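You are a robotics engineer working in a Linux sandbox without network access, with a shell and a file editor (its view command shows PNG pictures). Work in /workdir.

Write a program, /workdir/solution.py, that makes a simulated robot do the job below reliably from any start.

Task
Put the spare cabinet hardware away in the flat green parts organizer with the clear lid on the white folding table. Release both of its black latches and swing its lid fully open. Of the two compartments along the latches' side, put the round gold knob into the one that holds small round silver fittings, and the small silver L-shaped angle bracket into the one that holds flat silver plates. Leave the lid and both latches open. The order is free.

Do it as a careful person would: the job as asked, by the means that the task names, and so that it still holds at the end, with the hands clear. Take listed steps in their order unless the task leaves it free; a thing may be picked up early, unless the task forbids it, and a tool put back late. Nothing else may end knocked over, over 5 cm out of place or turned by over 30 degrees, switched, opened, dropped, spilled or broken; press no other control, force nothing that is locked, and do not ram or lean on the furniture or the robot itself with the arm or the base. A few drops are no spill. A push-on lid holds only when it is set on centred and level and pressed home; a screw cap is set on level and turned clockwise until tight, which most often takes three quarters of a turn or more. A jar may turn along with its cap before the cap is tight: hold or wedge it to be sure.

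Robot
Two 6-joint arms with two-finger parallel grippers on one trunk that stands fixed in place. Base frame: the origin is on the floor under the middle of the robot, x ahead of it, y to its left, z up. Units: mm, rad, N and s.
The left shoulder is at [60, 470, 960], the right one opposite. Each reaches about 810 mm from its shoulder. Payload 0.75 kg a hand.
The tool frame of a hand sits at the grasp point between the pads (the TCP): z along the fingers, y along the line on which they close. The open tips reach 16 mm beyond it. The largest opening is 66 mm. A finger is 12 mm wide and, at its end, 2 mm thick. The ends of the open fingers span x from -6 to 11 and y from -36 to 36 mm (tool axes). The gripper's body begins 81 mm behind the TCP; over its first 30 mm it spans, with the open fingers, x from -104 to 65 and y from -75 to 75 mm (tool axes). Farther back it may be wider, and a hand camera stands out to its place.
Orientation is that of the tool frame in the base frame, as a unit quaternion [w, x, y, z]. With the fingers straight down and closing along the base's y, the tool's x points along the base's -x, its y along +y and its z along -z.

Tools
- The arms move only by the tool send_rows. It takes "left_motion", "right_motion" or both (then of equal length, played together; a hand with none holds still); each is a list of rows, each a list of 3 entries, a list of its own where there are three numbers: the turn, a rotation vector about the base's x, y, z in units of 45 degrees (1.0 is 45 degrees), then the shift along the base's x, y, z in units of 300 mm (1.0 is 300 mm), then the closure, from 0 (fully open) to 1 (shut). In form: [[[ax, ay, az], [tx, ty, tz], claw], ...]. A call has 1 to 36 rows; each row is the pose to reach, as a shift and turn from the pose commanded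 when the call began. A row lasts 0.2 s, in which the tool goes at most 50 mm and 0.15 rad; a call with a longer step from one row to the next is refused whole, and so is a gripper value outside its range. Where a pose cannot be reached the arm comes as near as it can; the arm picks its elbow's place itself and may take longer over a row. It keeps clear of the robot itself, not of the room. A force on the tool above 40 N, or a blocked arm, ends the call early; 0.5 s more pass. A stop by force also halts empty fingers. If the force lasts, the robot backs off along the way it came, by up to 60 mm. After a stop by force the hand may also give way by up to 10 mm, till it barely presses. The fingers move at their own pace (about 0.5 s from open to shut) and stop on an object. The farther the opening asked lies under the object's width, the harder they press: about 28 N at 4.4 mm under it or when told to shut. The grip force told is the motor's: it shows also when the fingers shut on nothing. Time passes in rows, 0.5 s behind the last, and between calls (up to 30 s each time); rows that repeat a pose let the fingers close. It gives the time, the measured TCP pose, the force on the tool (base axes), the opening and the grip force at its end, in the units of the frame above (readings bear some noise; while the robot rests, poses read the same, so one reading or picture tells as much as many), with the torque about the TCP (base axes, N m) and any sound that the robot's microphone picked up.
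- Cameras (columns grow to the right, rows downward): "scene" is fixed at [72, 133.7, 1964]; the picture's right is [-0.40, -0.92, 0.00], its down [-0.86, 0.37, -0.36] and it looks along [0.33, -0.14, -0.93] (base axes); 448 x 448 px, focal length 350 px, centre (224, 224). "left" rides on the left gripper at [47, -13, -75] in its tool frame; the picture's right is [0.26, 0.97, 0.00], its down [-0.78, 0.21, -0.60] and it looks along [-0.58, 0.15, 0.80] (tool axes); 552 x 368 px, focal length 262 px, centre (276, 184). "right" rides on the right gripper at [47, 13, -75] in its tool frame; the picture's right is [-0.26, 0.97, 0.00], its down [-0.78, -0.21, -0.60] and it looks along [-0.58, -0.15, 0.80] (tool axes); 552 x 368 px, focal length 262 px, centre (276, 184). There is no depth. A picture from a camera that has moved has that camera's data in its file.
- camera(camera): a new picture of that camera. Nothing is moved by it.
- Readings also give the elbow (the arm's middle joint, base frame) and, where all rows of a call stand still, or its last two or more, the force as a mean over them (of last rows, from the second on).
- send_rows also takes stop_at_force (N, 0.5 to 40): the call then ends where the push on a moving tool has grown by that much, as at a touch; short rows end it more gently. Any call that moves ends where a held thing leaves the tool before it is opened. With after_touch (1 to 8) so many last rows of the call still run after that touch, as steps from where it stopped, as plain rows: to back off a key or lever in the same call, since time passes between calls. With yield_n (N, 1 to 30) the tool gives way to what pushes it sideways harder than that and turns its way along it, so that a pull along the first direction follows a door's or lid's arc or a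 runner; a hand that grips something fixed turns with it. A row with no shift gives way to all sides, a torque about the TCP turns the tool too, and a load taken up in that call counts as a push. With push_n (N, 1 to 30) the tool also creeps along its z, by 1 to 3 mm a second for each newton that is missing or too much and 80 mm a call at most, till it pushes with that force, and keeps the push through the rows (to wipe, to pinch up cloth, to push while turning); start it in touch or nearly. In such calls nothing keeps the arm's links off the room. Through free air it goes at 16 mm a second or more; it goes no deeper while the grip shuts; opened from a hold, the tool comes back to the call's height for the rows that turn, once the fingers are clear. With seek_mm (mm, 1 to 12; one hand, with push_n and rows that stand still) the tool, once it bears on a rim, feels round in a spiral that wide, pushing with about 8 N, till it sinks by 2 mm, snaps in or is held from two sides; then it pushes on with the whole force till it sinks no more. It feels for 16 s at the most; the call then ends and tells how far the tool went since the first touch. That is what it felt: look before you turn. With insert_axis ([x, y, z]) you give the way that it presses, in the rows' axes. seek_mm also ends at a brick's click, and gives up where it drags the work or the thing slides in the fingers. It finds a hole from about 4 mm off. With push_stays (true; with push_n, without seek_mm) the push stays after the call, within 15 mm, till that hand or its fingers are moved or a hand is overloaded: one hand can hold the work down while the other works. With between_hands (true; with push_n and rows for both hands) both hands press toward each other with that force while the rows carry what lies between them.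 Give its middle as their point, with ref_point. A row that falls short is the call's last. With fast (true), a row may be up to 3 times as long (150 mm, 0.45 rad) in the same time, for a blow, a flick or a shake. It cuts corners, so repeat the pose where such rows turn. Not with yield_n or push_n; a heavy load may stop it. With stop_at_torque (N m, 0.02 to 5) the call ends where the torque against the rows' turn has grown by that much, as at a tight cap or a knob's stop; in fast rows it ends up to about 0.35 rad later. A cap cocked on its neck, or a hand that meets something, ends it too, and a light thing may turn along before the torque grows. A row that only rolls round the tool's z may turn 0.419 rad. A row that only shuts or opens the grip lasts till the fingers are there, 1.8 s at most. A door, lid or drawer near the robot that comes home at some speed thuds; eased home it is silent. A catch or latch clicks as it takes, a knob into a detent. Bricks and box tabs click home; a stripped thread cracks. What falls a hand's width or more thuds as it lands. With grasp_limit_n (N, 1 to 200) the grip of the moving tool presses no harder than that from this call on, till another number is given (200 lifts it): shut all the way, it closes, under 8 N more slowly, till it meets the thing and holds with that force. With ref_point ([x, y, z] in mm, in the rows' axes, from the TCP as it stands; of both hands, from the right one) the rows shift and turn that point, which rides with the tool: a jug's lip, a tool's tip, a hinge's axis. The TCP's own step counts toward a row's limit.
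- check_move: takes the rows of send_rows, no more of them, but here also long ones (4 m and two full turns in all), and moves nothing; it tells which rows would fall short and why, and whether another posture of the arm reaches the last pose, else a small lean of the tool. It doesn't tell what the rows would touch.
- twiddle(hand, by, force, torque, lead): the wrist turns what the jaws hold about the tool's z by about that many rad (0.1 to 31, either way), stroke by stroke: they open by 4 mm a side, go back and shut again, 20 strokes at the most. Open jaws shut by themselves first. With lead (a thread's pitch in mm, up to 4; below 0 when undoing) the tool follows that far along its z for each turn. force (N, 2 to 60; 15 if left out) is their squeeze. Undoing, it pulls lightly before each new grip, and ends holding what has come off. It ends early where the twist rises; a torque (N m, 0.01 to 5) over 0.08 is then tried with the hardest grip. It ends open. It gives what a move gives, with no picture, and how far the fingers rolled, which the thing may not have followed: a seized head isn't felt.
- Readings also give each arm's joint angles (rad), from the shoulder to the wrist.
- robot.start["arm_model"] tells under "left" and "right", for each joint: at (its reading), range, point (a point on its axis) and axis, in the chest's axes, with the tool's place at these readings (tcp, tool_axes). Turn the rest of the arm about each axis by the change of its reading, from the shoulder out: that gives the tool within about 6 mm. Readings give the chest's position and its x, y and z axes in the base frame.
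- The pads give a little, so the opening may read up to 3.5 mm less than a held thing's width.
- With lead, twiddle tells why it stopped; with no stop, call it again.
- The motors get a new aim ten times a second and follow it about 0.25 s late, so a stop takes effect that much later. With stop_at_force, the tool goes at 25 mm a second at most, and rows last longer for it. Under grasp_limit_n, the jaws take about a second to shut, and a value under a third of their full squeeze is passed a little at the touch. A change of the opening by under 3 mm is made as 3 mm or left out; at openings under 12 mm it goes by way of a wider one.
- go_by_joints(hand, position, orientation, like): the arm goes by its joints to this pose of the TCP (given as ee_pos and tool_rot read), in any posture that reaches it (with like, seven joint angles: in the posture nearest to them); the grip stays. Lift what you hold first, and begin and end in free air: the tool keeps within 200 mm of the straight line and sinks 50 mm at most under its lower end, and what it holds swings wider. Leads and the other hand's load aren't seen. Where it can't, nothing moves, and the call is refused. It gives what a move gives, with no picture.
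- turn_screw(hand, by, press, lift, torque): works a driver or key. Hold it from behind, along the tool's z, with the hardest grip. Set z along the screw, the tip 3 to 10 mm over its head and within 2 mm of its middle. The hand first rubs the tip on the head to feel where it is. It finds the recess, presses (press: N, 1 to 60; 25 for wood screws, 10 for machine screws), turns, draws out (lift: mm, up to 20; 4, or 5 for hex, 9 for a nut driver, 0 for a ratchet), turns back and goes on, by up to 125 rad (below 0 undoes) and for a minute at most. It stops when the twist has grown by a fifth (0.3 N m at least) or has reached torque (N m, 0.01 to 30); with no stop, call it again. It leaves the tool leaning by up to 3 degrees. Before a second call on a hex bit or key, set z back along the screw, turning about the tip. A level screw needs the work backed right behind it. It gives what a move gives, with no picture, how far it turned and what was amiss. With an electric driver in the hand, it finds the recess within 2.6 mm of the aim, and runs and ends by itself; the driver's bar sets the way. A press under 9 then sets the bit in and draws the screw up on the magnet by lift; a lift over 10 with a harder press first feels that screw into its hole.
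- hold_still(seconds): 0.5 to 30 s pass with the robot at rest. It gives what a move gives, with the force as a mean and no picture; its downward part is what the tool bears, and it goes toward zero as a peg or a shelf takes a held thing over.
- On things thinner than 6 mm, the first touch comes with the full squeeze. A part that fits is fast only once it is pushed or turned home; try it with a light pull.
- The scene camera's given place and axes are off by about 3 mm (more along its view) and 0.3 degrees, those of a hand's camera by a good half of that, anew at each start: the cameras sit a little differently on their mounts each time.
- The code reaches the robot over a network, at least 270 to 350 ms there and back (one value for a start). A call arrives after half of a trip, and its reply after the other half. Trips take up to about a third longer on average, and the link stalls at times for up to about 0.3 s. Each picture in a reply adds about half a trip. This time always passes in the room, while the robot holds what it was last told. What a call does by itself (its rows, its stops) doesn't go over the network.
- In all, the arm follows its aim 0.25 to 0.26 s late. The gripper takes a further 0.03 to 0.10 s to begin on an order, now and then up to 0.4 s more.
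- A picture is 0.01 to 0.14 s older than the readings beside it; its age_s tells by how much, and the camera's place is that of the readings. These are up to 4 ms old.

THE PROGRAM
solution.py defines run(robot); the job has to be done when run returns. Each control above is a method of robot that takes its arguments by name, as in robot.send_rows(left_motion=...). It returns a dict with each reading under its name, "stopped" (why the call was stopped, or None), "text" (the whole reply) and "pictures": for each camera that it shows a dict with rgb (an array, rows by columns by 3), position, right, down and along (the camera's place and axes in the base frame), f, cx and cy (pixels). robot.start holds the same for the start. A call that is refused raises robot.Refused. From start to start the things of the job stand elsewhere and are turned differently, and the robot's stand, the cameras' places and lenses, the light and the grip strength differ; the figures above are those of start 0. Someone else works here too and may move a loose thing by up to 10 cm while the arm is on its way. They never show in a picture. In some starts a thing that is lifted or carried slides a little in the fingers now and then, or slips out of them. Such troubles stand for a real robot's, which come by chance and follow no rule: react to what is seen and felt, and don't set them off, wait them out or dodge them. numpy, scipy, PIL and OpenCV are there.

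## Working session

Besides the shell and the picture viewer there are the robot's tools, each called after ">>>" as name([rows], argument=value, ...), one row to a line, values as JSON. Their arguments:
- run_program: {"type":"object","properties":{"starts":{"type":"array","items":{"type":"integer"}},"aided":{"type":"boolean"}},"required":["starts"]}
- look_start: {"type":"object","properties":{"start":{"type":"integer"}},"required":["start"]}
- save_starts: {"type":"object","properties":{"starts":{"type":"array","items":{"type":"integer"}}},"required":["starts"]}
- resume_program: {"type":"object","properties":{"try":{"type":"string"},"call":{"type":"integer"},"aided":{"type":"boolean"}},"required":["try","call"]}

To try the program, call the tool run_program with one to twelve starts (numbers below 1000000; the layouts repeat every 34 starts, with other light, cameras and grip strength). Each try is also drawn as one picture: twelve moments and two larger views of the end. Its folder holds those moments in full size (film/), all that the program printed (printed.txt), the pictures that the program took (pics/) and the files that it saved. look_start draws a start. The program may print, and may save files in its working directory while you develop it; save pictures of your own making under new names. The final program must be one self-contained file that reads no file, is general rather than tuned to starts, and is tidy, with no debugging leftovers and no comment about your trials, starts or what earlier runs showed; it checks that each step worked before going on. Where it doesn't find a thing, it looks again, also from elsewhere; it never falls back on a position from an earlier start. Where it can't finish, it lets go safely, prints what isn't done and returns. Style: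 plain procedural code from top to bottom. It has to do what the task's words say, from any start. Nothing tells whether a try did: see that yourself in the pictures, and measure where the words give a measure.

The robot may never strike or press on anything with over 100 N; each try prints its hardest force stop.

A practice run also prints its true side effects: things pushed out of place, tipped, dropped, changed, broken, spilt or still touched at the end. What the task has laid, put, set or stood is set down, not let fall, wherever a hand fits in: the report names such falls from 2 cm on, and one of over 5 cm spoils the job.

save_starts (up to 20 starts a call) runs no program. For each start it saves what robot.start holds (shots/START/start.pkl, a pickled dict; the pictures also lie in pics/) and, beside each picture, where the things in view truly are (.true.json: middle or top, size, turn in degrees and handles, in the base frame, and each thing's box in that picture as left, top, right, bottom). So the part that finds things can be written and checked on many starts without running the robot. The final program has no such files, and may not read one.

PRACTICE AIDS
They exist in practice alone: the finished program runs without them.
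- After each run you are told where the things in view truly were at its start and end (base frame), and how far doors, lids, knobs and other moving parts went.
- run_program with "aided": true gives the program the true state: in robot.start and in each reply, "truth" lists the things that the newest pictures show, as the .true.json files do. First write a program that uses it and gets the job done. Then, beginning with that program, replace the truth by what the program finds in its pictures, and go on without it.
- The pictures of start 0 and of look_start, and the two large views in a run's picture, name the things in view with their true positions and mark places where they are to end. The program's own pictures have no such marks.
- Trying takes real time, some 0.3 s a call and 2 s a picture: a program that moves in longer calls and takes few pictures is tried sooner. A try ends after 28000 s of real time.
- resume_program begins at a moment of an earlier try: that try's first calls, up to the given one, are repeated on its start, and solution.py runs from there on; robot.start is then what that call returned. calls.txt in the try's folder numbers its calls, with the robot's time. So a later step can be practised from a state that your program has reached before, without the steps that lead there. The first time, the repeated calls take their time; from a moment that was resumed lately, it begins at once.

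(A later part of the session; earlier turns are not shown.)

```bash
cd /workdir && cat mk && cat src/1_core.py src/2_see.py
```

```text
#!/bin/bash
cd /workdir; cat src/[0-9]*.py src/x_aid.py dev/$1.py > solution.py; python -c "import ast;ast.parse(open('/workdir/solution.py').read())"
"""Open the parts organizer and put the knob and the angle bracket away in it.

Lengths are in mm. The organizer's frame has its origin on the floor under the
middle of the shut lid, u pointing out of the latches' side, and v = Z x u.
"""
from types import SimpleNamespace

import cv2
import numpy as np
from scipy.spatial.transform import Rotation

X, Y, Z = np.eye(3)
HANDS = ("left", "right")
OTHER = {"left": "right", "right": "left"}
TABLE = 880.0
now = SimpleNamespace()


class Trouble(Exception):
    """A step could not be done."""


# ---------------------------------------------------------------- geometry

def unit(v):
    v = np.asarray(v, float)
    return v / np.linalg.norm(v, axis=-1, keepdims=True)


def norm(v):
    return np.linalg.norm(v, axis=-1)


def turn(axis, angle):
    """Rotation matrices about unit axes; both arguments broadcast."""
    vec = np.asarray(axis, float) * np.asarray(angle, float)[..., None]
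    return Rotation.from_rotvec(vec.reshape(-1, 3)).as_matrix().reshape(vec.shape + (3,))


def rotvec(R):
    return Rotation.from_matrix(R.reshape(-1, 3, 3)).as_rotvec().reshape(R.shape[:-1])


def apply(R, v):
    return np.einsum("...ij,...j->...i", R, v)


def inverse(R):
    return np.swapaxes(R, -1, -2)


def grid(*values):
    """Every combination of the values, as one flat array for each argument."""
    return [g.ravel() for g in np.meshgrid(*values, indexing="ij")]


def attitudes(most, step, rolls):
    """Tool orientations that lean up to `most` degrees from straight down."""
    found = []
    for tilt in np.radians(np.arange(0, most + 1, step)):
        count = max(1, int(2 * np.pi * np.sin(tilt) / np.radians(step)))
        heading, roll = grid(np.arange(count) * 2 * np.pi / count, np.arange(rolls) * 2 * np.pi / rolls)
        found.append(turn(apply(turn(Z, heading), X), tilt) @ turn(Z, roll) @ turn(Y, np.pi))
    return np.concatenate(found)


def tilt_of(R):
    return np.degrees(np.arccos(np.clip(-R[..., 2, 2], -1, 1)))


def box(origin, axes, low, high):
    low, high = np.array(low, float), np.array(high, float)
    return origin + axes @ (low + high) / 2, axes, (high - low) / 2


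def box_gap(points, boxes):
    """Signed distance from the points to the nearest box."""
    gap = np.full(points.shape[:-1], 1e3)
    for centre, axes, half in boxes:
        out = np.abs((points - centre) @ axes) - half
        gap = np.minimum(gap, norm(np.maximum(out, 0)) + np.minimum(out.max(-1), 0))
    return gap


# ---------------------------------------------------------------- the arms

SHOULDER = {"left": np.array([60.0, 470, 960]), "right": np.array([60.0, -470, 960])}
JOINT_SIGN = {"left": np.array([-1, 1, 1, -1, 1, -1]), "right": np.ones(6)}
JOINT_LOW = np.array([-2.9, -1.7, 0.42, -2.9, 0.2, -2.95])
JOINT_HIGH = np.array([2.9, 1.17, 2.9, 2.9, 2.15, 2.95])
UPPER_ARM, CRANK, FOREARM, HAND = np.hypot(300, 60), np.arctan2(60, 300), 300.0, 200.0
# A joint comes to rest SAG beyond its command, less PLAY in the way it last moved.
SAG = np.array([2, 13, 9, -4, -2, 3]) * 1e-3
PLAY = np.array([4, 18, 15, 4, 8, 6]) * 1e-3
# Spheres (x, y, z, radius) that fill one shut finger, and the rest of the hand.
FINGER = np.array([
    [2.5, 1, 11, 4], [-1, 3, 1, 5], [6, 3, 1, 5], [-3, 5, -10, 6.5], [8, 5, -10, 6.5],
    [-5, 7.5, -20, 8], [11, 7.5, -20, 8], [-6, 10, -33, 11], [14, 10, -33, 11],
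    [-6, 12.5, -48, 13], [17, 12.5, -48, 13], [-1, 13, -68, 13], [13, 13, -68, 13]])
PALM = np.array(
    [[x, y, -89, 13] for x in (-9, 22) for y in range(-64, 65, 16)]
    + [[x, y, -122, 24] for x in (-88, -66, -42) for y in (-6, 6)]
    + [[-4, -12, -118, 28], [-4, 12, -118, 28], [35, 0, -100, 20], [48, 13, -76, 20],
       [0, 0, -155, 36], [0, 0, -180, 36], [0, 0, -205, 38]], float)
FINGERS = 2 * len(FINGER)
TIP = np.array([2.5, 0, 15])


def forward(hand, q):
    """Tool position, tool orientation and elbow, as the motors tell them."""
    q = np.asarray(q, float)
    waist = turn(Z, q[..., 0])
    elbow = SHOULDER[hand] + UPPER_ARM * (waist @ turn(Y, q[..., 1] + CRANK))[..., 2]
    fore = waist @ turn(Y, q[..., 1] + q[..., 2] - np.pi / 2)
    R = fore @ turn(X, q[..., 3]) @ turn(Y, q[..., 4]) @ turn(X, q[..., 5]) @ turn(Y, np.pi / 2)
    return elbow + FOREARM * fore[..., 0] + HAND * R[..., 2], R, elbow


def true_pose(hand, q):
    """Tool pose corrected by what the hand's camera has shown of the arm's error."""
    p, R, _ = forward(hand, q + now.bias[hand])
    return p + now.offset[hand], R


def solve(hand, p, R):
    """Joint angles that put the tool at true poses; NaN where there are none."""
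    w = p - now.offset[hand] - HAND * R[..., 2] - SHOULDER[hand]
    cosine = (norm(w) ** 2 - UPPER_ARM ** 2 - FOREARM ** 2) / (2 * UPPER_ARM * FOREARM)
    bend = np.arccos(np.clip(cosine, -1, 1))
    waist = np.arctan2(w[..., 1], w[..., 0])
    lift = (np.arctan2(norm(w[..., :2]), w[..., 2])
            - np.arctan2(FOREARM * np.sin(bend), UPPER_ARM + FOREARM * np.cos(bend)))
    M = inverse(turn(Z, waist) @ turn(Y, lift + bend - np.pi / 2)) @ R @ turn(Y, -np.pi / 2)
    q = np.stack([waist, lift - CRANK, bend + CRANK, np.arctan2(M[..., 1, 0], -M[..., 2, 0]),
                  np.arccos(np.clip(M[..., 0, 0], -1, 1)), np.arctan2(M[..., 0, 1], M[..., 0, 2])], -1)
    q -= now.bias[hand]
    return np.where(within_limits(q)[..., None], q, np.nan)


def within_limits(q):
    return np.all((q > JOINT_LOW) & (q < JOINT_HIGH), -1)


def continuous(q):
    """Whether paths of joint angles (..., step, joint) are complete and have no jumps."""
    return np.all(np.abs(np.diff(q, axis=-2)) < 0.9, (-1, -2))


def joints(hand):
    return np.delete(np.array(now.reading[hand + "_joint angles"]), 2) * JOINT_SIGN[hand]


def pose(hand):
    return true_pose(hand, joints(hand))


def width(hand):
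    return now.reading[hand + "_width"]


def hand_spheres(hand, opening):
    finger = FINGER + [0, opening / 2, 0, 0]
    palm = PALM * [1, 1 if hand == "right" else -1, 1, 1]
    return np.concatenate([finger, finger * [1, -1, 1, 1], palm])


def body(hand, q, opening):
    """Centres and radii of spheres that fill the hand and the arm."""
    p, R = true_pose(hand, q)
    elbow, wrist = forward(hand, q)[2][..., None, :], (p - HAND * R[..., 2])[..., None, :]
    own, along = hand_spheres(hand, opening), np.linspace(0, 1, 8)[1:, None]
    centres = [p[..., None, :] + own[:, :3] @ inverse(R), wrist + along * (elbow - wrist),
               elbow + along[:5] * (SHOULDER[hand] - elbow)]
    return np.concatenate(centres, -2), np.concatenate([own[:, 3], np.full(12, 36.0)])


def room_gap(hand, q, opening, boxes, first=0):
    """Clearance between boxes and the arm, from its sphere number `first` on."""
    centres, radii = body(hand, q, opening)
    return (box_gap(centres[..., first:, :], boxes) - radii[first:]).min(-1)


def arm_gap(hand, q, opening, other):
    """Clearance between the arm and the spheres of the other one."""
    centres, radii = body(hand, q, opening)
    square = (centres ** 2).sum(-1)[..., None] + (other[0] ** 2).sum(-1) - 2 * centres @ other[0].T
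    return (np.sqrt(np.maximum(square, 0)) - radii[:, None] - other[1]).min((-1, -2))


def other_arm(hand):
    return body(OTHER[hand], joints(OTHER[hand]), width(OTHER[hand]))


# ---------------------------------------------------------------- moving

def send(hand, path, claw=None, **options):
    """Command the joint angles of `path`, in as many rows as they need."""
    claw = now.claw[hand] if claw is None else claw
    now.claw[hand] = claw
    steps, last = [], now.aim[hand]
    for q in path:
        p, R, _ = forward(hand, np.linspace(last, q, 9))
        size = max(norm(np.diff(p, axis=0)).max() / 46, norm(rotvec(R[1:] @ inverse(R[:-1]))).max() / 0.14)
        steps += list(np.linspace(last, q, int(8 * size) + 2)[1:])
        last = q
    for i in range(0, len(steps), 36):
        p0, R0, _ = forward(hand, now.aim[hand])
        p, R, _ = forward(hand, steps[i:i + 36])
        rows = [[(a / (np.pi / 4)).tolist(), (b / 300).tolist(), float(claw)]
                for a, b in zip(rotvec(R @ R0.T), p - p0)]
        now.reading = now.robot.send_rows(**{hand + "_motion": rows}, **options)
        now.aim[hand] = steps[i:i + 36][-1]
        if now.reading["stopped"] or "push_n" in options:
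            now.adrift[hand] = True
        if now.reading["stopped"]:
            now.aim[hand] = joints(hand) - SAG
            return False
    return True


def nudge(hand, shift=0 * Z, spin=0 * Z, rows=1, claw=None, **options):
    """Shift and turn the command, wherever a push has left it, and move the fingers along with it."""
    count = max(rows, int(max(norm(shift) / 40, norm(spin) / 0.12)) + 1)
    claws = np.linspace(now.claw[hand], now.claw[hand] if claw is None else claw, count + 1)
    motion = [[(k / count * spin / (np.pi / 4)).tolist(), (k / count * shift / 300).tolist(), float(claws[k])]
              for k in range(1, count + 1)]
    now.reading = now.robot.send_rows(**{hand + "_motion": motion}, **options)
    now.claw[hand], now.adrift[hand] = claws[-1], True
    return not now.reading["stopped"]


def pressing(force):
    """Options that keep the tool pushing down."""
    return dict(push_n=force, push_stays=True, insert_axis=[0, 0, -1])


def follow(hand, path, claw=None, **options):
    """Move through those joint angles of a path that exist, leading each joint by its play."""
    last = joints(hand)
    lead, led = now.aim[hand] - last, []
    for q in path[np.isfinite(path[:, 0])]:
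        moves = np.abs(q - last) > 0.002
        lead = np.where(moves, np.sign(q - last) * PLAY - SAG, lead)
        last = np.where(moves, q, last)
        led.append(q + lead)
    return send(hand, led, claw, **options)


def settle(hand, q, tolerance=1.5):
    """Take out what is left between the joints and their goal."""
    for _ in range(2):
        if norm(forward(hand, q)[0] - forward(hand, joints(hand))[0]) < tolerance:
            break
        error, lead = q - joints(hand), now.aim[hand] - joints(hand) + SAG
        taut = np.sign(error) * lead > 0.4 * PLAY
        step = np.where(taut, error, error + np.sign(error) * 0.8 * PLAY - lead)
        send(hand, [now.aim[hand] + np.where(np.abs(error) < 0.0015, 0, step)])


def anchor(hand):
    """In free air, make the command known again after a stop or a push has shifted it."""
    if now.adrift[hand]:
        q = np.clip(joints(hand) - SAG, JOINT_LOW, JOINT_HIGH)
        p, R, _ = forward(hand, q)
        now.reading = now.robot.go_by_joints(
            hand=hand, position=p.tolist(), orientation=np.roll(Rotation.from_matrix(R).as_quat(), 1).tolist(),
            like=np.insert(q * JOINT_SIGN[hand], 2, 0).tolist())
        now.aim[hand], now.adrift[hand] = q, False


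def straight(hand, p, R=None, step=25.0):
    """Joint angles along a straight line from where the tool is, as far as they exist."""
    p0, R0 = pose(hand)
    vec = np.zeros(3) if R is None else rotvec(R @ R0.T)
    count = int(max(norm(p - p0) / step, norm(vec) / 0.1)) + 1
    share = np.linspace(0, 1, count + 1)[1:]
    path = solve(hand, p0 + share[:, None] * (p - p0), turn(vec, share) @ R0)
    return path[np.isfinite(path[:, 0])]


def path_gap(hand, a, b, opening, boxes, count):
    """Least clearance on straight moves of the joints from a to b."""
    q = np.moveaxis(np.linspace(*np.broadcast_arrays(a, b), count), 0, -2)
    return np.minimum(room_gap(hand, q, opening, boxes), arm_gap(hand, q, opening, other_arm(hand)) - 15).min(-1)


def path_cost(hand, a, b, loaded):
    q = np.moveaxis(np.linspace(*np.broadcast_arrays(a, b), 6), 0, -2)
    p, R = true_pose(hand, q)
    risk = loaded * (np.maximum(p[..., 2] - 1020, 0) / 40 + np.maximum(now.edge - p[..., 0], 0) / 10)
    return (norm(np.diff(p, axis=-2)) * (1 + risk[..., 1:])).sum(-1) + 120 * norm(b - a)


def route(hand, goal, opening, boxes, loaded=False):
    """Joint angles of a short way to the goal that keeps clear of the boxes and the other arm."""
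    if not np.isfinite(goal).all():
        raise Trouble(f"the {hand} arm can't reach its goal")
    start, random = joints(hand), np.random.default_rng(0)
    ends = path_gap(hand, np.array([start, goal]), np.array([start, goal]), opening, boxes, 1)
    need_a, need_b = np.minimum(ends - 4, 22)
    if path_gap(hand, start, goal, opening, boxes, 40) > min(need_a, need_b):
        return [goal]
    for spread in (0.6, 1.2, 2.0):
        via = start + np.clip(random.uniform(-0.3, 1.3, (400, 1)), 0, 1) * (goal - start)
        via += random.normal(size=(400, 6)) * random.uniform(0.1, spread, (400, 1)) * [.3, .4, .4, .3, .4, .3]
        via = via[within_limits(via)]
        via = via[path_gap(hand, via, via, opening, boxes, 1) > 25][:120]
        if not len(via):
            continue
        first = via[path_gap(hand, start, via, opening, boxes, 14) > need_a]
        second = via[path_gap(hand, via, goal, opening, boxes, 14) > need_b]
        if not len(first) or not len(second):
            continue
        i, j = grid(range(len(first)), range(len(second)))
        cost = (path_cost(hand, start, first, loaded)[i] + path_cost(hand, first[i], second[j], loaded)
                + path_cost(hand, second, goal, loaded)[j])
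        for k in np.argsort(cost)[:150]:
            a, b = first[i[k]], second[j[k]]
            if (path_gap(hand, a, b, opening, boxes, 30) > 22 and path_gap(hand, start, a, opening, boxes, 40) > need_a
                    and path_gap(hand, b, goal, opening, boxes, 40) > need_b):
                return [a, b, goal]
    raise Trouble(f"the {hand} arm has no clear way")


# ---------------------------------------------------------------- pictures

def mount(hand):
    """Place and axes of a hand's camera in its tool frame."""
    picture = now.robot.start["pictures"][hand]
    p = np.array(now.robot.start[hand + "_ee_pos"])
    R = Rotation.from_quat(np.roll(now.robot.start[hand + "_tool_rot"], -1)).as_matrix()
    return R.T @ (picture["position"] - p), R.T @ camera_axes(picture)


def camera_axes(picture):
    return Rotation.from_matrix(np.column_stack([picture[k] for k in ("right", "down", "along")])).as_matrix()


def view_of(camera, picture):
    """A picture with its camera, the pixels that no arm covers, and its tints against the white table."""
    arms = {hand: body(hand, joints(hand), width(hand)) for hand in HANDS}
    if camera == "scene":
        eye, axes = np.array(picture["position"]), camera_axes(picture)
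    else:
        (p, R), (place, axes) = pose(camera), mount(camera)
        eye, axes = p + R @ place, R @ axes
        arms[camera] = arms[camera][0][:FINGERS], arms[camera][1][:FINGERS] - 8
    logs = np.log(picture["rgb"].astype(np.float32) + 20)
    view = SimpleNamespace(eye=eye, axes=axes, f=picture["f"], size=np.array(logs.shape[1::-1]),
                           centre=np.array([picture["cx"], picture["cy"]]) - 0.5)
    pixels = np.stack(np.meshgrid(*(np.arange(1.5, n, 4) for n in view.size)), -1)
    centres, radii = (np.concatenate(part) for part in zip(*arms.values()))
    along = rays(view, pixels) @ (centres - eye).T
    clear = ~np.any((norm(centres - eye) ** 2 - along ** 2 < (radii + 10) ** 2) & (along > 0), -1)
    view.clear = cv2.resize(clear.astype(np.float32), view.size.tolist())
    on_table = clear & np.all(np.abs(on_level(view, pixels, TABLE)[..., :2] - [480, 0]) < [200, 500], -1)
    colours = sample(logs, pixels[on_table if on_table.sum() > 200 else clear])
    level, unclipped = np.percentile(colours.mean(-1), 85), colours[colours.max(-1) < np.log(270)]
    white = np.median(unclipped[unclipped.mean(-1) >= min(level - 0.17, np.percentile(unclipped.mean(-1), 95))], 0)
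    logs -= white - white.mean() + level
    logs[picture["rgb"].min(-1) > 249] = 0
    view.light, view.warm = logs.mean(-1), logs[..., 0] - logs[..., 2]
    view.green = logs[..., 1] - (logs[..., 0] + logs[..., 2]) / 2
    return view


def look(camera):
    return view_of(camera, now.robot.camera(camera=camera)["pictures"][camera])


def project(view, points):
    local = (points - view.eye) @ view.axes
    return view.centre + view.f * local[..., :2] / np.maximum(local[..., 2:], 1)


def rays(view, pixels):
    flat = (np.asarray(pixels, float) - view.centre) / view.f
    return unit(np.concatenate([flat, np.ones_like(flat[..., :1])], -1) @ view.axes.T)


def on_level(view, pixels, z):
    ray = rays(view, pixels)
    return view.eye + ray * (z - view.eye[2]) / np.minimum(ray[..., 2:], -1e-3)


def sample(image, pixels):
    flat = np.clip(pixels.reshape(-1, 2), -5, 5000).astype(np.float32)
    padded = np.resize(flat, (len(flat) // 1000 + 1, 1000, 2))
    values = cv2.remap(image, padded, None, cv2.INTER_LINEAR, borderMode=cv2.BORDER_REPLICATE)
    return values.reshape((-1,) + image.shape[2:])[:len(flat)].reshape(pixels.shape[:-1] + image.shape[2:])


def in_sight(view, points):
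    """Whether points are in the picture and not behind an arm."""
    pixels = project(view, points)
    return np.all((pixels > 2) & (pixels < view.size - 3), -1) & (sample(view.clear, pixels) > 0.5)


def ray_depths(view, pixels, boxes):
    """How far the pixels' rays go to each of the boxes; inf where they miss."""
    ray, depths = rays(view, pixels), []
    for centre, axes, half in boxes:
        ends = (np.array([-half, half])[:, None] - (view.eye - centre) @ axes) / (ray @ axes + 1e-12)
        near, far = ends.min(0).max(-1), ends.max(0).min(-1)
        depths.append(np.where((near < far) & (far > 0), near, np.inf))
    return np.stack(depths, -1)


# ---------------------------------------------------------------- finding things by colour and shape

# For light, green and warm: the tint rises from nothing to full, stays, and falls off again.
TINTS = {
    "case": [(-1.1, -0.8, -0.3, -0.15), (0.008, 0.025, 0.09, 0.14), (-0.14, -0.08, 0.06, 0.12)],
    "cup": [(-9, -8, -0.5, -0.3), (0.05, 0.1, 0.3, 0.4), (-0.25, -0.15, 0.15, 0.25)],
    "brown": [(-1.6, -1.2, -0.2, 0), (-0.16, -0.12, -0.035, -0.015), (0.1, 0.2, 0.5, 0.6)],
    "black": [(-9, -8, -0.8, -0.55), (-0.15, -0.08, 0.05, 0.1), (-0.3, -0.2, 0.1, 0.2)],
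    "gold": [(-9, -8, 8, 9), (0.05, 0.1, 0.3, 0.4), (0.15, 0.4, 8, 9)],
    "steel": [(-1.2, -0.8, 8, 9), (-0.06, -0.03, 0.015, 0.03), (-0.3, -0.2, -0.06, -0.025)],
    "white": [(-0.45, -0.3, 8, 9), (-0.04, -0.025, 0.02, 0.03), (-0.07, -0.04, 0.08, 0.14)]}


def tint(view, name):
    """How much each pixel looks like the named colour, from 0 to 1."""
    channels = view.light, cv2.GaussianBlur(view.green, (0, 0), 0.9), cv2.GaussianBlur(view.warm, (0, 0), 0.9)
    return np.prod([np.interp(c, steps, [0, 1, 1, 0]) for c, steps in zip(channels, TINTS[name])], 0).astype(np.float32)


def block(low, high):
    return np.stack(grid(*zip(low, high)), -1).astype(float)


def drum(axis, middle, radius, half):
    """Corner points of a cylinder along a coordinate axis (0, 1 or 2)."""
    angle, end = grid(np.arange(12) * np.pi / 6, [-half, half])
    return np.roll(np.stack([end, radius * np.cos(angle), radius * np.sin(angle)], -1), axis, -1) + middle


def placed(points, spot):
    """Points of a thing that stands on the table at spot (x, y, yaw)."""
    return points @ turn(Z, spot[2]).T + [spot[0], spot[1], TABLE]


def match(view, layers, shape, spot):
    """Area in square mm that speaks for the shape at the spot, less the area that speaks against it."""
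    parts = [project(view, placed(points, spot)) for _, _, points in shape]
    low = np.maximum(np.floor(np.concatenate(parts).min(0)), 0).astype(int)
    high = np.minimum(np.ceil(np.concatenate(parts).max(0)) + 1, view.size).astype(int)
    if np.any(high <= low):
        return 0.0
    labels = np.zeros((high - low)[::-1], np.uint8)
    for k, pixels in enumerate(parts):
        cv2.fillConvexPoly(labels, cv2.convexHull(np.int32(8 * (pixels - low))), k + 1, shift=3)
    total = np.take_along_axis(layers[:, low[1]:high[1], low[0]:high[0]], labels[None], 0).sum()
    return total * (norm(placed(shape[-1][2], spot).mean(0) - view.eye) / view.f) ** 2


def locate(views, shape, allowed, turns=12, peaks=5):
    """Best spot for a shape, and its match.

    A shape lists convex parts (tint, weight, corners), painted in this order. The first one
    is a halo in which the thing's main tint counts against it.
    """
    name, extent = shape[0][0], np.ptp(shape[0][2][:, :2], axis=0).min()
    spots, fields = [], []
    for view in views:
        tints = {part[0]: tint(view, part[0]) for part in shape}
        layers = [weight * (tints[part] - (0.35 if weight > 0 else 0)) for part, weight, _ in shape]
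        fields.append(np.stack([0 * view.clear] + layers) * view.clear)
        x, y = np.meshgrid(np.arange(200, 720, 4.0), np.arange(-720, 720, 4.0))
        points = np.stack([x, y, 0 * x + TABLE + shape[-1][2][:, 2].mean()], -1)
        seen = sample(tints[name], project(view, points)) * in_sight(view, points) * allowed(points)
        heat = cv2.GaussianBlur(seen, (0, 0), extent / 24) - 0.7 * cv2.GaussianBlur(seen, (0, 0), extent / 8)
        for _ in range(peaks):
            here = points.reshape(-1, 3)[heat.argmax()]
            spots += [[here[0], here[1], 2 * np.pi * k / turns] for k in range(turns)]
            heat[norm(points - here) < extent / 2] = -1

    def value(spot):
        if not allowed(np.array([spot[0], spot[1], TABLE])):
            return -1e6
        return sum(match(view, layers, shape, spot) for view, layers in zip(views, fields))

    found = [(value(spot), spot) for spot in np.array(spots)]
    for keep, scale in ((48, 1), (16, 0.5), (8, 0.25), (4, 0.1), (2, 0.04)):
        found = sorted(found, key=lambda pair: -pair[0])[:keep]
        steps = scale * np.vstack([np.eye(3), -np.eye(3)]) * [extent / 7, extent / 7, 0.3]
        for step in np.tile(steps, (3, 1)):
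            found = [max(pair, (value(pair[1] + step), pair[1] + step), key=lambda pair: pair[0]) for pair in found]
    return max(found, key=lambda pair: pair[0])[::-1]


ORGANIZER = [("case", -0.7, block([-185, -145, 0], [185, 145, 95])), ("case", 1, block([-158, -118, 0], [158, 118, 95]))]
DRIVER = [("brown", -0.3, block([-75, -50, 185], [75, 50, 197])), ("black", 0.5, block([-50, -37, 0], [60, 37, 40])),
          ("brown", 0.5, block([-42, -30, 45], [52, 30, 56])), ("brown", 0, block([-25, -17, 56], [30, 17, 165])),
          ("black", 1, drum(0, [-56, 0, 191], 29, 8)), ("brown", -1, drum(0, [50, 0, 191], 28, 14)),
          ("brown", 1, drum(0, [-6, 0, 191], 31, 41))]
CUP = [("cup", -0.5, block([-70, -70, 0], [70, 70, 110])),
       ("cup", 1, np.concatenate([block([-42, -42, 0], [42, 42, 0]), block([-52, -52, 110], [52, 52, 110])]))]
KNOB = [("gold", -1, drum(2, [0, 0, 14], 32, 14)), ("gold", -0.2, drum(2, [0, 0, 14], 20, 14)),
        ("gold", 1, drum(2, [0, 0, 3], 10, 3)), ("gold", 1, drum(2, [0, 0, 21], 15, 5))]
BRACKET = [("steel", -0.7, block([-32, -27, 0], [32, 27, 40])), ("steel", 1, block([-20, -15, 0], [20, 15, 2])),
           ("black", 4, drum(2, [10, -7, 2], 2.2, 0)), ("black", 4, drum(2, [10, 7, 2], 2.2, 0)),
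           ("steel", 1, block([-20, -15, 0], [-18, 15, 40]))]


# ---------------------------------------------------------------- fitting the organizer to edges

BLACK, TAB, CASE, RIDGE = range(4)


def box_edges(shape, spacing, inset=0.0):
    """Points along the edges of a box, and the edges' directions."""
    centre, axes, half = shape
    points, ways = [], []
    for k in range(2 if inset else 3):
        reach = half[k] - max(inset, min(1.5, half[k]))
        along, a, b = grid(np.linspace(-reach, reach, int(2 * reach / spacing) + 1), [-1, 1], [-1, 1])
        local = np.roll(np.stack([along, a * half[(k + 1) % 3], b * half[(k + 2) % 3]], -1), k, -1)
        points.append(centre + local @ axes.T)
        ways.append(np.tile(axes[:, k], (len(along), 1)))
    return np.concatenate(points), np.concatenate(ways)


def outline(view, parts, ridges=()):
    """Visible points on the outlines of (kind, box) parts and on ridge lines, with outward image normals."""
    found = [box_edges(shape, 7, 28) if kind == CASE else box_edges(shape, 3) for kind, shape in parts]
    found += [(np.linspace(a, b, 36), np.tile(unit(b - a), (36, 1))) for a, b in ridges]
    kinds = np.array([kind for kind, _ in parts] + [RIDGE] * len(ridges))
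    kind = np.repeat(kinds, [len(points) for points, _ in found])
    points, ways = (np.concatenate(part) for part in zip(*found))
    pixels = project(view, points)
    normal = unit(project(view, points + ways) - pixels + 1e-9)[:, ::-1] * [1, -1]
    boxes = [shape for _, shape in parts]
    seen = []
    for sign in (-1, 1):
        depths = ray_depths(view, pixels + 0.5 * sign * normal, boxes)
        seen.append(np.where(np.isfinite(depths.min(-1)), kinds[depths.argmin(-1)], -1))
    inner, outer = seen[0] == kind, seen[1] == kind
    keep = ((inner != outer) | (kind == RIDGE)) & in_sight(view, points)
    keep &= ray_depths(view, pixels, boxes).min(-1) > norm(points - view.eye) - 3
    normal[outer] *= -1
    return SimpleNamespace(points=points[keep], normal=normal[keep], kind=kind[keep])


def contrast(view, marks, pixels, blur):
    """How well the picture shows each mark's edge at pixels (..., mark, 2); about 1 for a clear one."""
    channels = {BLACK: -view.light / 0.35, TAB: view.green / 0.035, CASE: view.green / 0.025,
                RIDGE: (view.light + 3 * view.green) / 0.12}
    value = np.zeros(pixels.shape[:-1], np.float32)
    for kind in np.unique(marks.kind):
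        image, mine = cv2.GaussianBlur(channels[kind], (0, 0), blur), marks.kind == kind
        here, step = pixels[..., mine, :], (0.6 + 1.3 * blur) * marks.normal[mine]
        if kind == RIDGE:
            step = step + 2 * view.f / norm(marks.points[mine] - view.eye)[:, None] * marks.normal[mine]
            value[..., mine] = sample(image, here) - np.maximum(sample(image, here - step), sample(image, here + step))
        else:
            value[..., mine] = sample(image, here - step) - sample(image, here + step)
    return value


def support(view, marks, points, blur=1.0):
    """Mean edge support for the marks when they lie at points (..., mark, 3)."""
    pixels = project(view, points)
    inside = np.all((pixels > 0) & (pixels < view.size - 1), -1)
    return (np.clip(contrast(view, marks, pixels, blur), -0.3, 1) * inside).sum(-1) / max(len(marks.kind), 10)


def moved(points, pivot, motion):
    """Points turned about the pivot by motion[:3] and shifted by motion[3:]; motions may be stacked."""
    R = Rotation.from_rotvec(motion[..., :3]).as_matrix()
    return (points - pivot) @ inverse(R) + (pivot + motion[..., None, 3:])


def displaced(view, pivot, motion):
    """The view from which the model looks as it would after the motion."""
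    R = Rotation.from_rotvec(motion[:3]).as_matrix()
    other = SimpleNamespace(**vars(view))
    other.eye, other.axes = pivot + R.T @ (view.eye - pivot - motion[3:]), R.T @ view.axes
    return other


def refine(view, model, pivot, motions, shares):
    """Pull the model onto the nearest edges. Returns the motions' shares and their edge support."""
    for span in (6.0, 3.5, 2.0, 2.0):
        marks = outline(displaced(view, pivot, shares @ motions), *model)
        if len(marks.kind) < 12:
            return shares, 0.0
        steps = np.arange(-span, span + 0.1, 0.25)
        start = project(view, moved(marks.points, pivot, shares @ motions))
        profile = contrast(view, marks, start + steps[:, None, None] * marks.normal, 0.9)
        best = (profile * np.exp(-0.5 * (steps[:, None] / (1.5 * span)) ** 2)).argmax(0)
        trust = np.clip(profile.max(0), 0, 1) ** 2 * (np.abs(steps[best]) < span - 0.1)
        goal = start + steps[best, None] * marks.normal
        for _ in range(5):
            trial = shares @ motions + np.vstack([np.zeros(6), 1e-3 * motions])
            miss = ((project(view, moved(marks.points, pivot, trial)) - goal) * marks.normal).sum(-1)
            slope = (miss[1:] - miss[0]) / 1e-3
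            weight = 0.3 * trust / (1 + (miss[0] / (0.3 * span)) ** 2) ** 2
            shares = shares - np.linalg.solve((slope * weight) @ slope.T + np.eye(len(shares)),
                                              (slope * weight) @ miss[0] + shares)
    return shares, support(view, marks, moved(marks.points, pivot, shares @ motions))


def align(view, model, pivot, motions):
    """Shares of some likely motions about the pivot that lay the model on the picture's edges."""
    marks, count = outline(view, *model), len(motions)
    if len(marks.kind) < 12:
        return np.zeros(count), 0.0
    every = len(marks.kind) // 150 + 1
    marks = SimpleNamespace(**{name: value[::every] for name, value in vars(marks).items()})
    random = np.random.default_rng(0)
    tries = random.normal(size=(6000, count)) * random.uniform(0.4, 1.5, (6000, 1))
    tries = tries @ motions @ np.linalg.pinv(motions)
    for blur, jitter in ((4.0, 0.25), (2.5, 0.12), (1.5, 0)):
        value = support(view, marks, moved(marks.points, pivot, tries @ motions), blur) - 0.002 * norm(tries) ** 2
        tries = tries[np.argsort(-value)[:60]]
        if jitter:
            tries = np.concatenate([tries, np.repeat(tries, 40, 0) + jitter * random.normal(size=(2400, count))])
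    return max((refine(view, model, pivot, motions, tries[k]) for k in (0, 3, 12)), key=lambda fit: fit[1])
```

```bash
cd /workdir && cat src/3_plan.py src/4_act.py src/5_look.py
```

```text
# ---------------------------------------------------------------- the organizer and its neighbours

LID_TOP, RIM, FLOOR = 975.0, 951.2, 884.0
LID_HINGE, LATCH_HINGE = np.array([-161.0, 0, 954]), np.array([157.7, 0, 925])
LATCH_V, LATCH_LIP = 65.0, 144.5


def at(u, v, z):
    """Base coordinates of points given in the organizer's frame."""
    return now.origin + np.stack(np.broadcast_arrays(u, v, z), -1) @ now.axes.T


def lid_frame(angle):
    """Origin and axes that carry the shut lid's coordinates to where it is at this angle."""
    R = turn(-Y, np.radians(angle))
    return at(*(LID_HINGE - R @ LID_HINGE)), now.axes @ R


def lid_boxes(angle):
    frame = lid_frame(angle)
    return [box(*frame, [-163, -120, 953], [156, 120, LID_TOP]), box(*frame, [153, -30, 959.7], [169.6, 30, 962.5])]


def case_boxes():
    return [box(now.origin, now.axes, [-166, -121, TABLE], [153, 121, RIM])]


def latch_frame(side, angle):
    """Origin and axes of a latch at this angle; shut, they are the organizer's own but for v."""
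    R = turn(Y, np.radians(angle))
    return at(*(LATCH_HINGE - R @ LATCH_HINGE + side * LATCH_V * Y)), now.axes @ R


def latch_boxes(side, angle):
    frame = latch_frame(side, angle)
    return [box(*frame, [156, -19.8, 922], [160.3, 19.8, 978]), box(*frame, [LATCH_LIP, -19.8, 975], [160.3, 19.8, 978]),
            box(*frame, [160.3, -13.6, 972.8], [171.3, 13.6, 978])]


def organizer_model(latch=None, lid=None):
    """The parts and divider lines by which the organizer is known in pictures."""
    latch = now.latch if latch is None else latch
    parts = [(BLACK, shape) for side in latch for shape in latch_boxes(side, latch[side])]
    parts += [(TAB, lid_boxes(now.lid if lid is None else lid)[1]),
              (CASE, box(now.origin, now.axes, [-155.4, -116.8, TABLE], [151.5, 116.8, RIM]))]
    return parts, [(at(-135, 0, 946), at(135, 0, 946)), (at(-1.7, -105, 946), at(-1.7, 105, 946))]


def frame_of(spot):
    return np.array([spot[0], spot[1], 0]), turn(Z, spot[2])


def neighbour_boxes(litter=0):
    """The table, with a layer of small things as thick as `litter`, and the tall things on it."""
    found = [box(np.zeros(3), np.eye(3), [now.edge - 10, -2000, TABLE - 200], [2000, 2000, TABLE + litter])]
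    if now.driver is not None:
        frame = frame_of(now.driver)
        found += [box(*frame, [-67, -33, 1036], [92, 33, 1103]), box(*frame, [92, -6, 1064], [144, 6, 1078]),
                  box(*frame, [-54, -40, TABLE], [64, 40, 940]), box(*frame, [-32, -22, 940], [36, 22, 1036])]
    if now.cup is not None:
        found.append(box(*frame_of(now.cup), [-64, -64, TABLE], [64, 64, 992]))
    return found


def organizer_boxes():
    return case_boxes() + latch_boxes(-1, now.latch[-1]) + latch_boxes(1, now.latch[1]) + lid_boxes(now.lid)


def all_boxes():
    return neighbour_boxes() + organizer_boxes()


def strain(q):
    """Cost of a posture: a nearly straight arm reads large false forces."""
    return 40 * np.maximum(0.85 - q[..., 2], 0)


def on_tip(point, R):
    """Tool position that puts the lowest corner of the shut fingertips at a point."""
    sink = 4.5 * np.abs(R[..., 2, 0]) + 2 * np.abs(R[..., 2, 1])
    return point - apply(R, TIP) + sink[..., None] * Z


def first_that(cost, test, size=60, most=3000):
    """Index of the cheapest candidate that passes a test, which takes indices in batches."""
    order = np.argsort(cost)[:min(most, np.isfinite(cost).sum())]
    for i in range(0, len(order), size):
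        passed = order[i:i + size][test(order[i:i + size])]
        if len(passed):
            return passed[0]
    return None


def best_of(plans):
    return min((plan for plan in plans if plan is not None), key=lambda plan: plan.cost, default=None)


def travel(hand, goal, claw=None, loaded=False):
    """Take the arm through free air to joint angles."""
    for _ in range(3):
        anchor(hand)
        opening = width(hand) if claw is None else max(width(hand), 66 * (1 - claw))
        way = [joints(hand)] + route(hand, goal, opening, all_boxes(), loaded)
        path = np.concatenate([np.linspace(a, b, 4)[1:] for a, b in zip(way, way[1:])])
        if follow(hand, path, claw):
            return
        tell(hand, 'travel stopped')
    raise Trouble(f"the {hand} arm is stopped on its way")


def reach(hand, p, R=None, claw=None, step=25.0, exact=False, **options):
    """Move the tool in a straight line."""
    path = straight(hand, p, R, step)
    if not len(path):
        return False
    arrived = follow(hand, path, claw, **options)
    if arrived and exact:
        settle(hand, path[-1])
    return arrived


def rise(hand, height):
    """Lift the tool off what it touches; after a push its command lies deep."""
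    level = pose(hand)[0][2] + height
    for _ in range(3):
        lack = level - pose(hand)[0][2]
        if lack < 0.4 * height:
            break
        nudge(hand, (lack + 10) * Z)
    anchor(hand)


def plan_view(hand, target, distance, near, toward=-Z, extra=None):
    """Joint angles, close to `near`, from which the hand's camera sees a point above its fingers."""
    place, axes = mount(hand)
    ray = axes @ unit([0, -0.36, 1])
    R = attitudes(80, 10, 18)
    sight = apply(R, ray)
    q = solve(hand, target - distance * sight - apply(R, place), R)
    cost = np.degrees(np.arccos(np.clip(sight @ toward, -1, 1))) ** 2 / 40 + 12 * norm(q - near) + strain(q)
    if extra is not None:
        cost = cost + extra(R)
    cost[np.isnan(cost)] = np.inf
    line = target - np.linspace(45, distance, 12)[:, None] * sight[:, None]
    k = first_that(cost, lambda i: (room_gap(hand, q[i], 66, all_boxes()) > 28)
                   & (arm_gap(hand, q[i], 66, other_arm(hand)) > 40) & (box_gap(line[i], all_boxes()).min(1) > 8))
    return None if k is None else q[k]


def park(hand):
    """Take the arm out of the scene camera's way."""
    goal = np.array([0.5 if hand == "left" else -0.5, -0.5, 1.6, 0, 1.9, 0])
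    if norm(joints(hand) - goal) > 0.15:
        travel(hand, goal)


def shift_organizer(x, y, yaw):
    now.origin, now.axes = now.origin + [x, y, 0], turn(Z, yaw) @ now.axes


def organizer_motions(pivot):
    return np.array([[0, 0, 0, *X], [0, 0, 0, *Y], [*Z, *np.cross(Z, pivot - now.origin)]])


def sight_from_above(view, doubt, model=None):
    """Correct the organizer's pose, known to `doubt` mm, by a scene picture. Returns the edge support."""
    spread, pivot = doubt * np.array([1, 1, 0.005]), at(0, 0, RIM)
    motions = np.vstack([spread[:, None] * organizer_motions(pivot), [0, 0, 0, *(4 * unit(pivot - view.eye))]])
    shares, quality = align(view, model or organizer_model(), pivot, motions)
    if quality > 0.45:
        shift_organizer(*(shares[:3] * spread))
    return quality


def sight(hand, doubt, model=None):
    """Correct the arm's error, and the organizer's pose, by the hand's camera. Returns the view, or None."""
    picture = now.robot.camera(camera=hand)["pictures"][hand]
    (p, R), (shifted, turned) = pose(hand), true_pose(hand, joints(hand) + 1e-4 * np.eye(6))
    arm = np.array([.004, .004, .004, .012, .012, .012, 1.5, 1.5, 1.5])
    if not now.calibrated[hand]:
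        arm = np.array([.01, .01, .01, .04, .04, .04, 6, 6, 4])
    spread = np.concatenate([arm, doubt * np.array([1, 1, 0.005])])
    motions = np.vstack([np.hstack([rotvec(turned @ R.T), shifted - p]) / -1e-4, -np.eye(6)[3:], organizer_motions(p)])
    shares, quality = align(view_of(hand, picture), model or organizer_model(), p, spread[:, None] * motions)
    note('sight', hand, quality, shares)
    if quality < 0.42:
        return None
    change = shares * spread
    now.bias[hand], now.offset[hand] = now.bias[hand] + change[:6], now.offset[hand] + change[6:9]
    now.calibrated[hand] = True
    shift_organizer(*change[9:])
    return view_of(hand, picture)


def latch_angle(view, side):
    """How far a latch is open, by whether its hook still covers the lid and by its edges."""
    hook = at(*grid(np.arange(147, 154.0), side * LATCH_V + np.arange(-15, 16.0), [LID_TOP + 2]))
    hook = hook[in_sight(view, hook)]
    lid = np.median(sample(view.light, project(view, hook - 16 * now.axes[:, 0]))) if len(hook) > 30 else None
    if lid is None:
        return None
    covered = np.mean(sample(view.light, project(view, hook)) < lid - 0.35)
    case = [(CASE, shape) for shape in case_boxes() + lid_boxes(now.lid)[:1]]
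    shifts = at(*grid(np.arange(-2, 2.1, 0.8), np.arange(-3, 3.1, 0.75), [0])) - now.origin
    angles, values = np.arange(0, 11, 2.5) if covered > 0.25 else np.arange(60, 10, -5.0), []
    for angle in angles:
        marks = outline(view, [(BLACK, shape) for shape in latch_boxes(side, angle)] + case)
        marks = SimpleNamespace(**{name: value[marks.kind == BLACK] for name, value in vars(marks).items()})
        values.append(support(view, marks, marks.points + shifts[:, None]).max() if len(marks.kind) > 8 else -1)
    note('angles', side, covered, np.round(values, 2).tolist())
    return angles[np.argmax(values)]


def off_organizer(points):
    return box_gap(points * [1, 1, 0] + [0, 0, 900], case_boxes()) > 5


def find_organizer(view):
    """Find the shut organizer anywhere in a scene picture."""
    spot, area = locate([view], ORGANIZER, lambda points: points[..., 0] > 0, 12, 1)
    fits = []
    for flip in (0, np.pi):
        now.origin, now.axes = frame_of(spot + [0, 0, flip])
        fits.append((sight_from_above(view, 10), now.origin, now.axes))
    quality, now.origin, now.axes = max(fits, key=lambda fit: fit[0])
    note('organizer', area, [f[0] for f in fits])
    return area > 15000 and quality > 0.5


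def survey(view, beside):
    """Find the table's near edge and the tall things on it."""
    x, y = np.meshgrid(np.arange(150, 450, 2.0), np.arange(-400, 400, 5.0))
    points = np.stack([x, y, 0 * x + TABLE], -1)
    seen = in_sight(view, points)
    white = (sample(tint(view, "white"), project(view, points)) * seen).sum(0) / (seen.sum(0) + 1)
    now.edge = x[0, np.argmax(white > 0.5 * np.median(white[-40:]))]
    spot, area = locate([view], DRIVER, off_organizer, 12, 3)
    now.driver = spot if area > 1000 else None
    spot, area = locate([view, beside], CUP, off_organizer, 3, 3)
    now.cup = spot if area > 2500 else None
```

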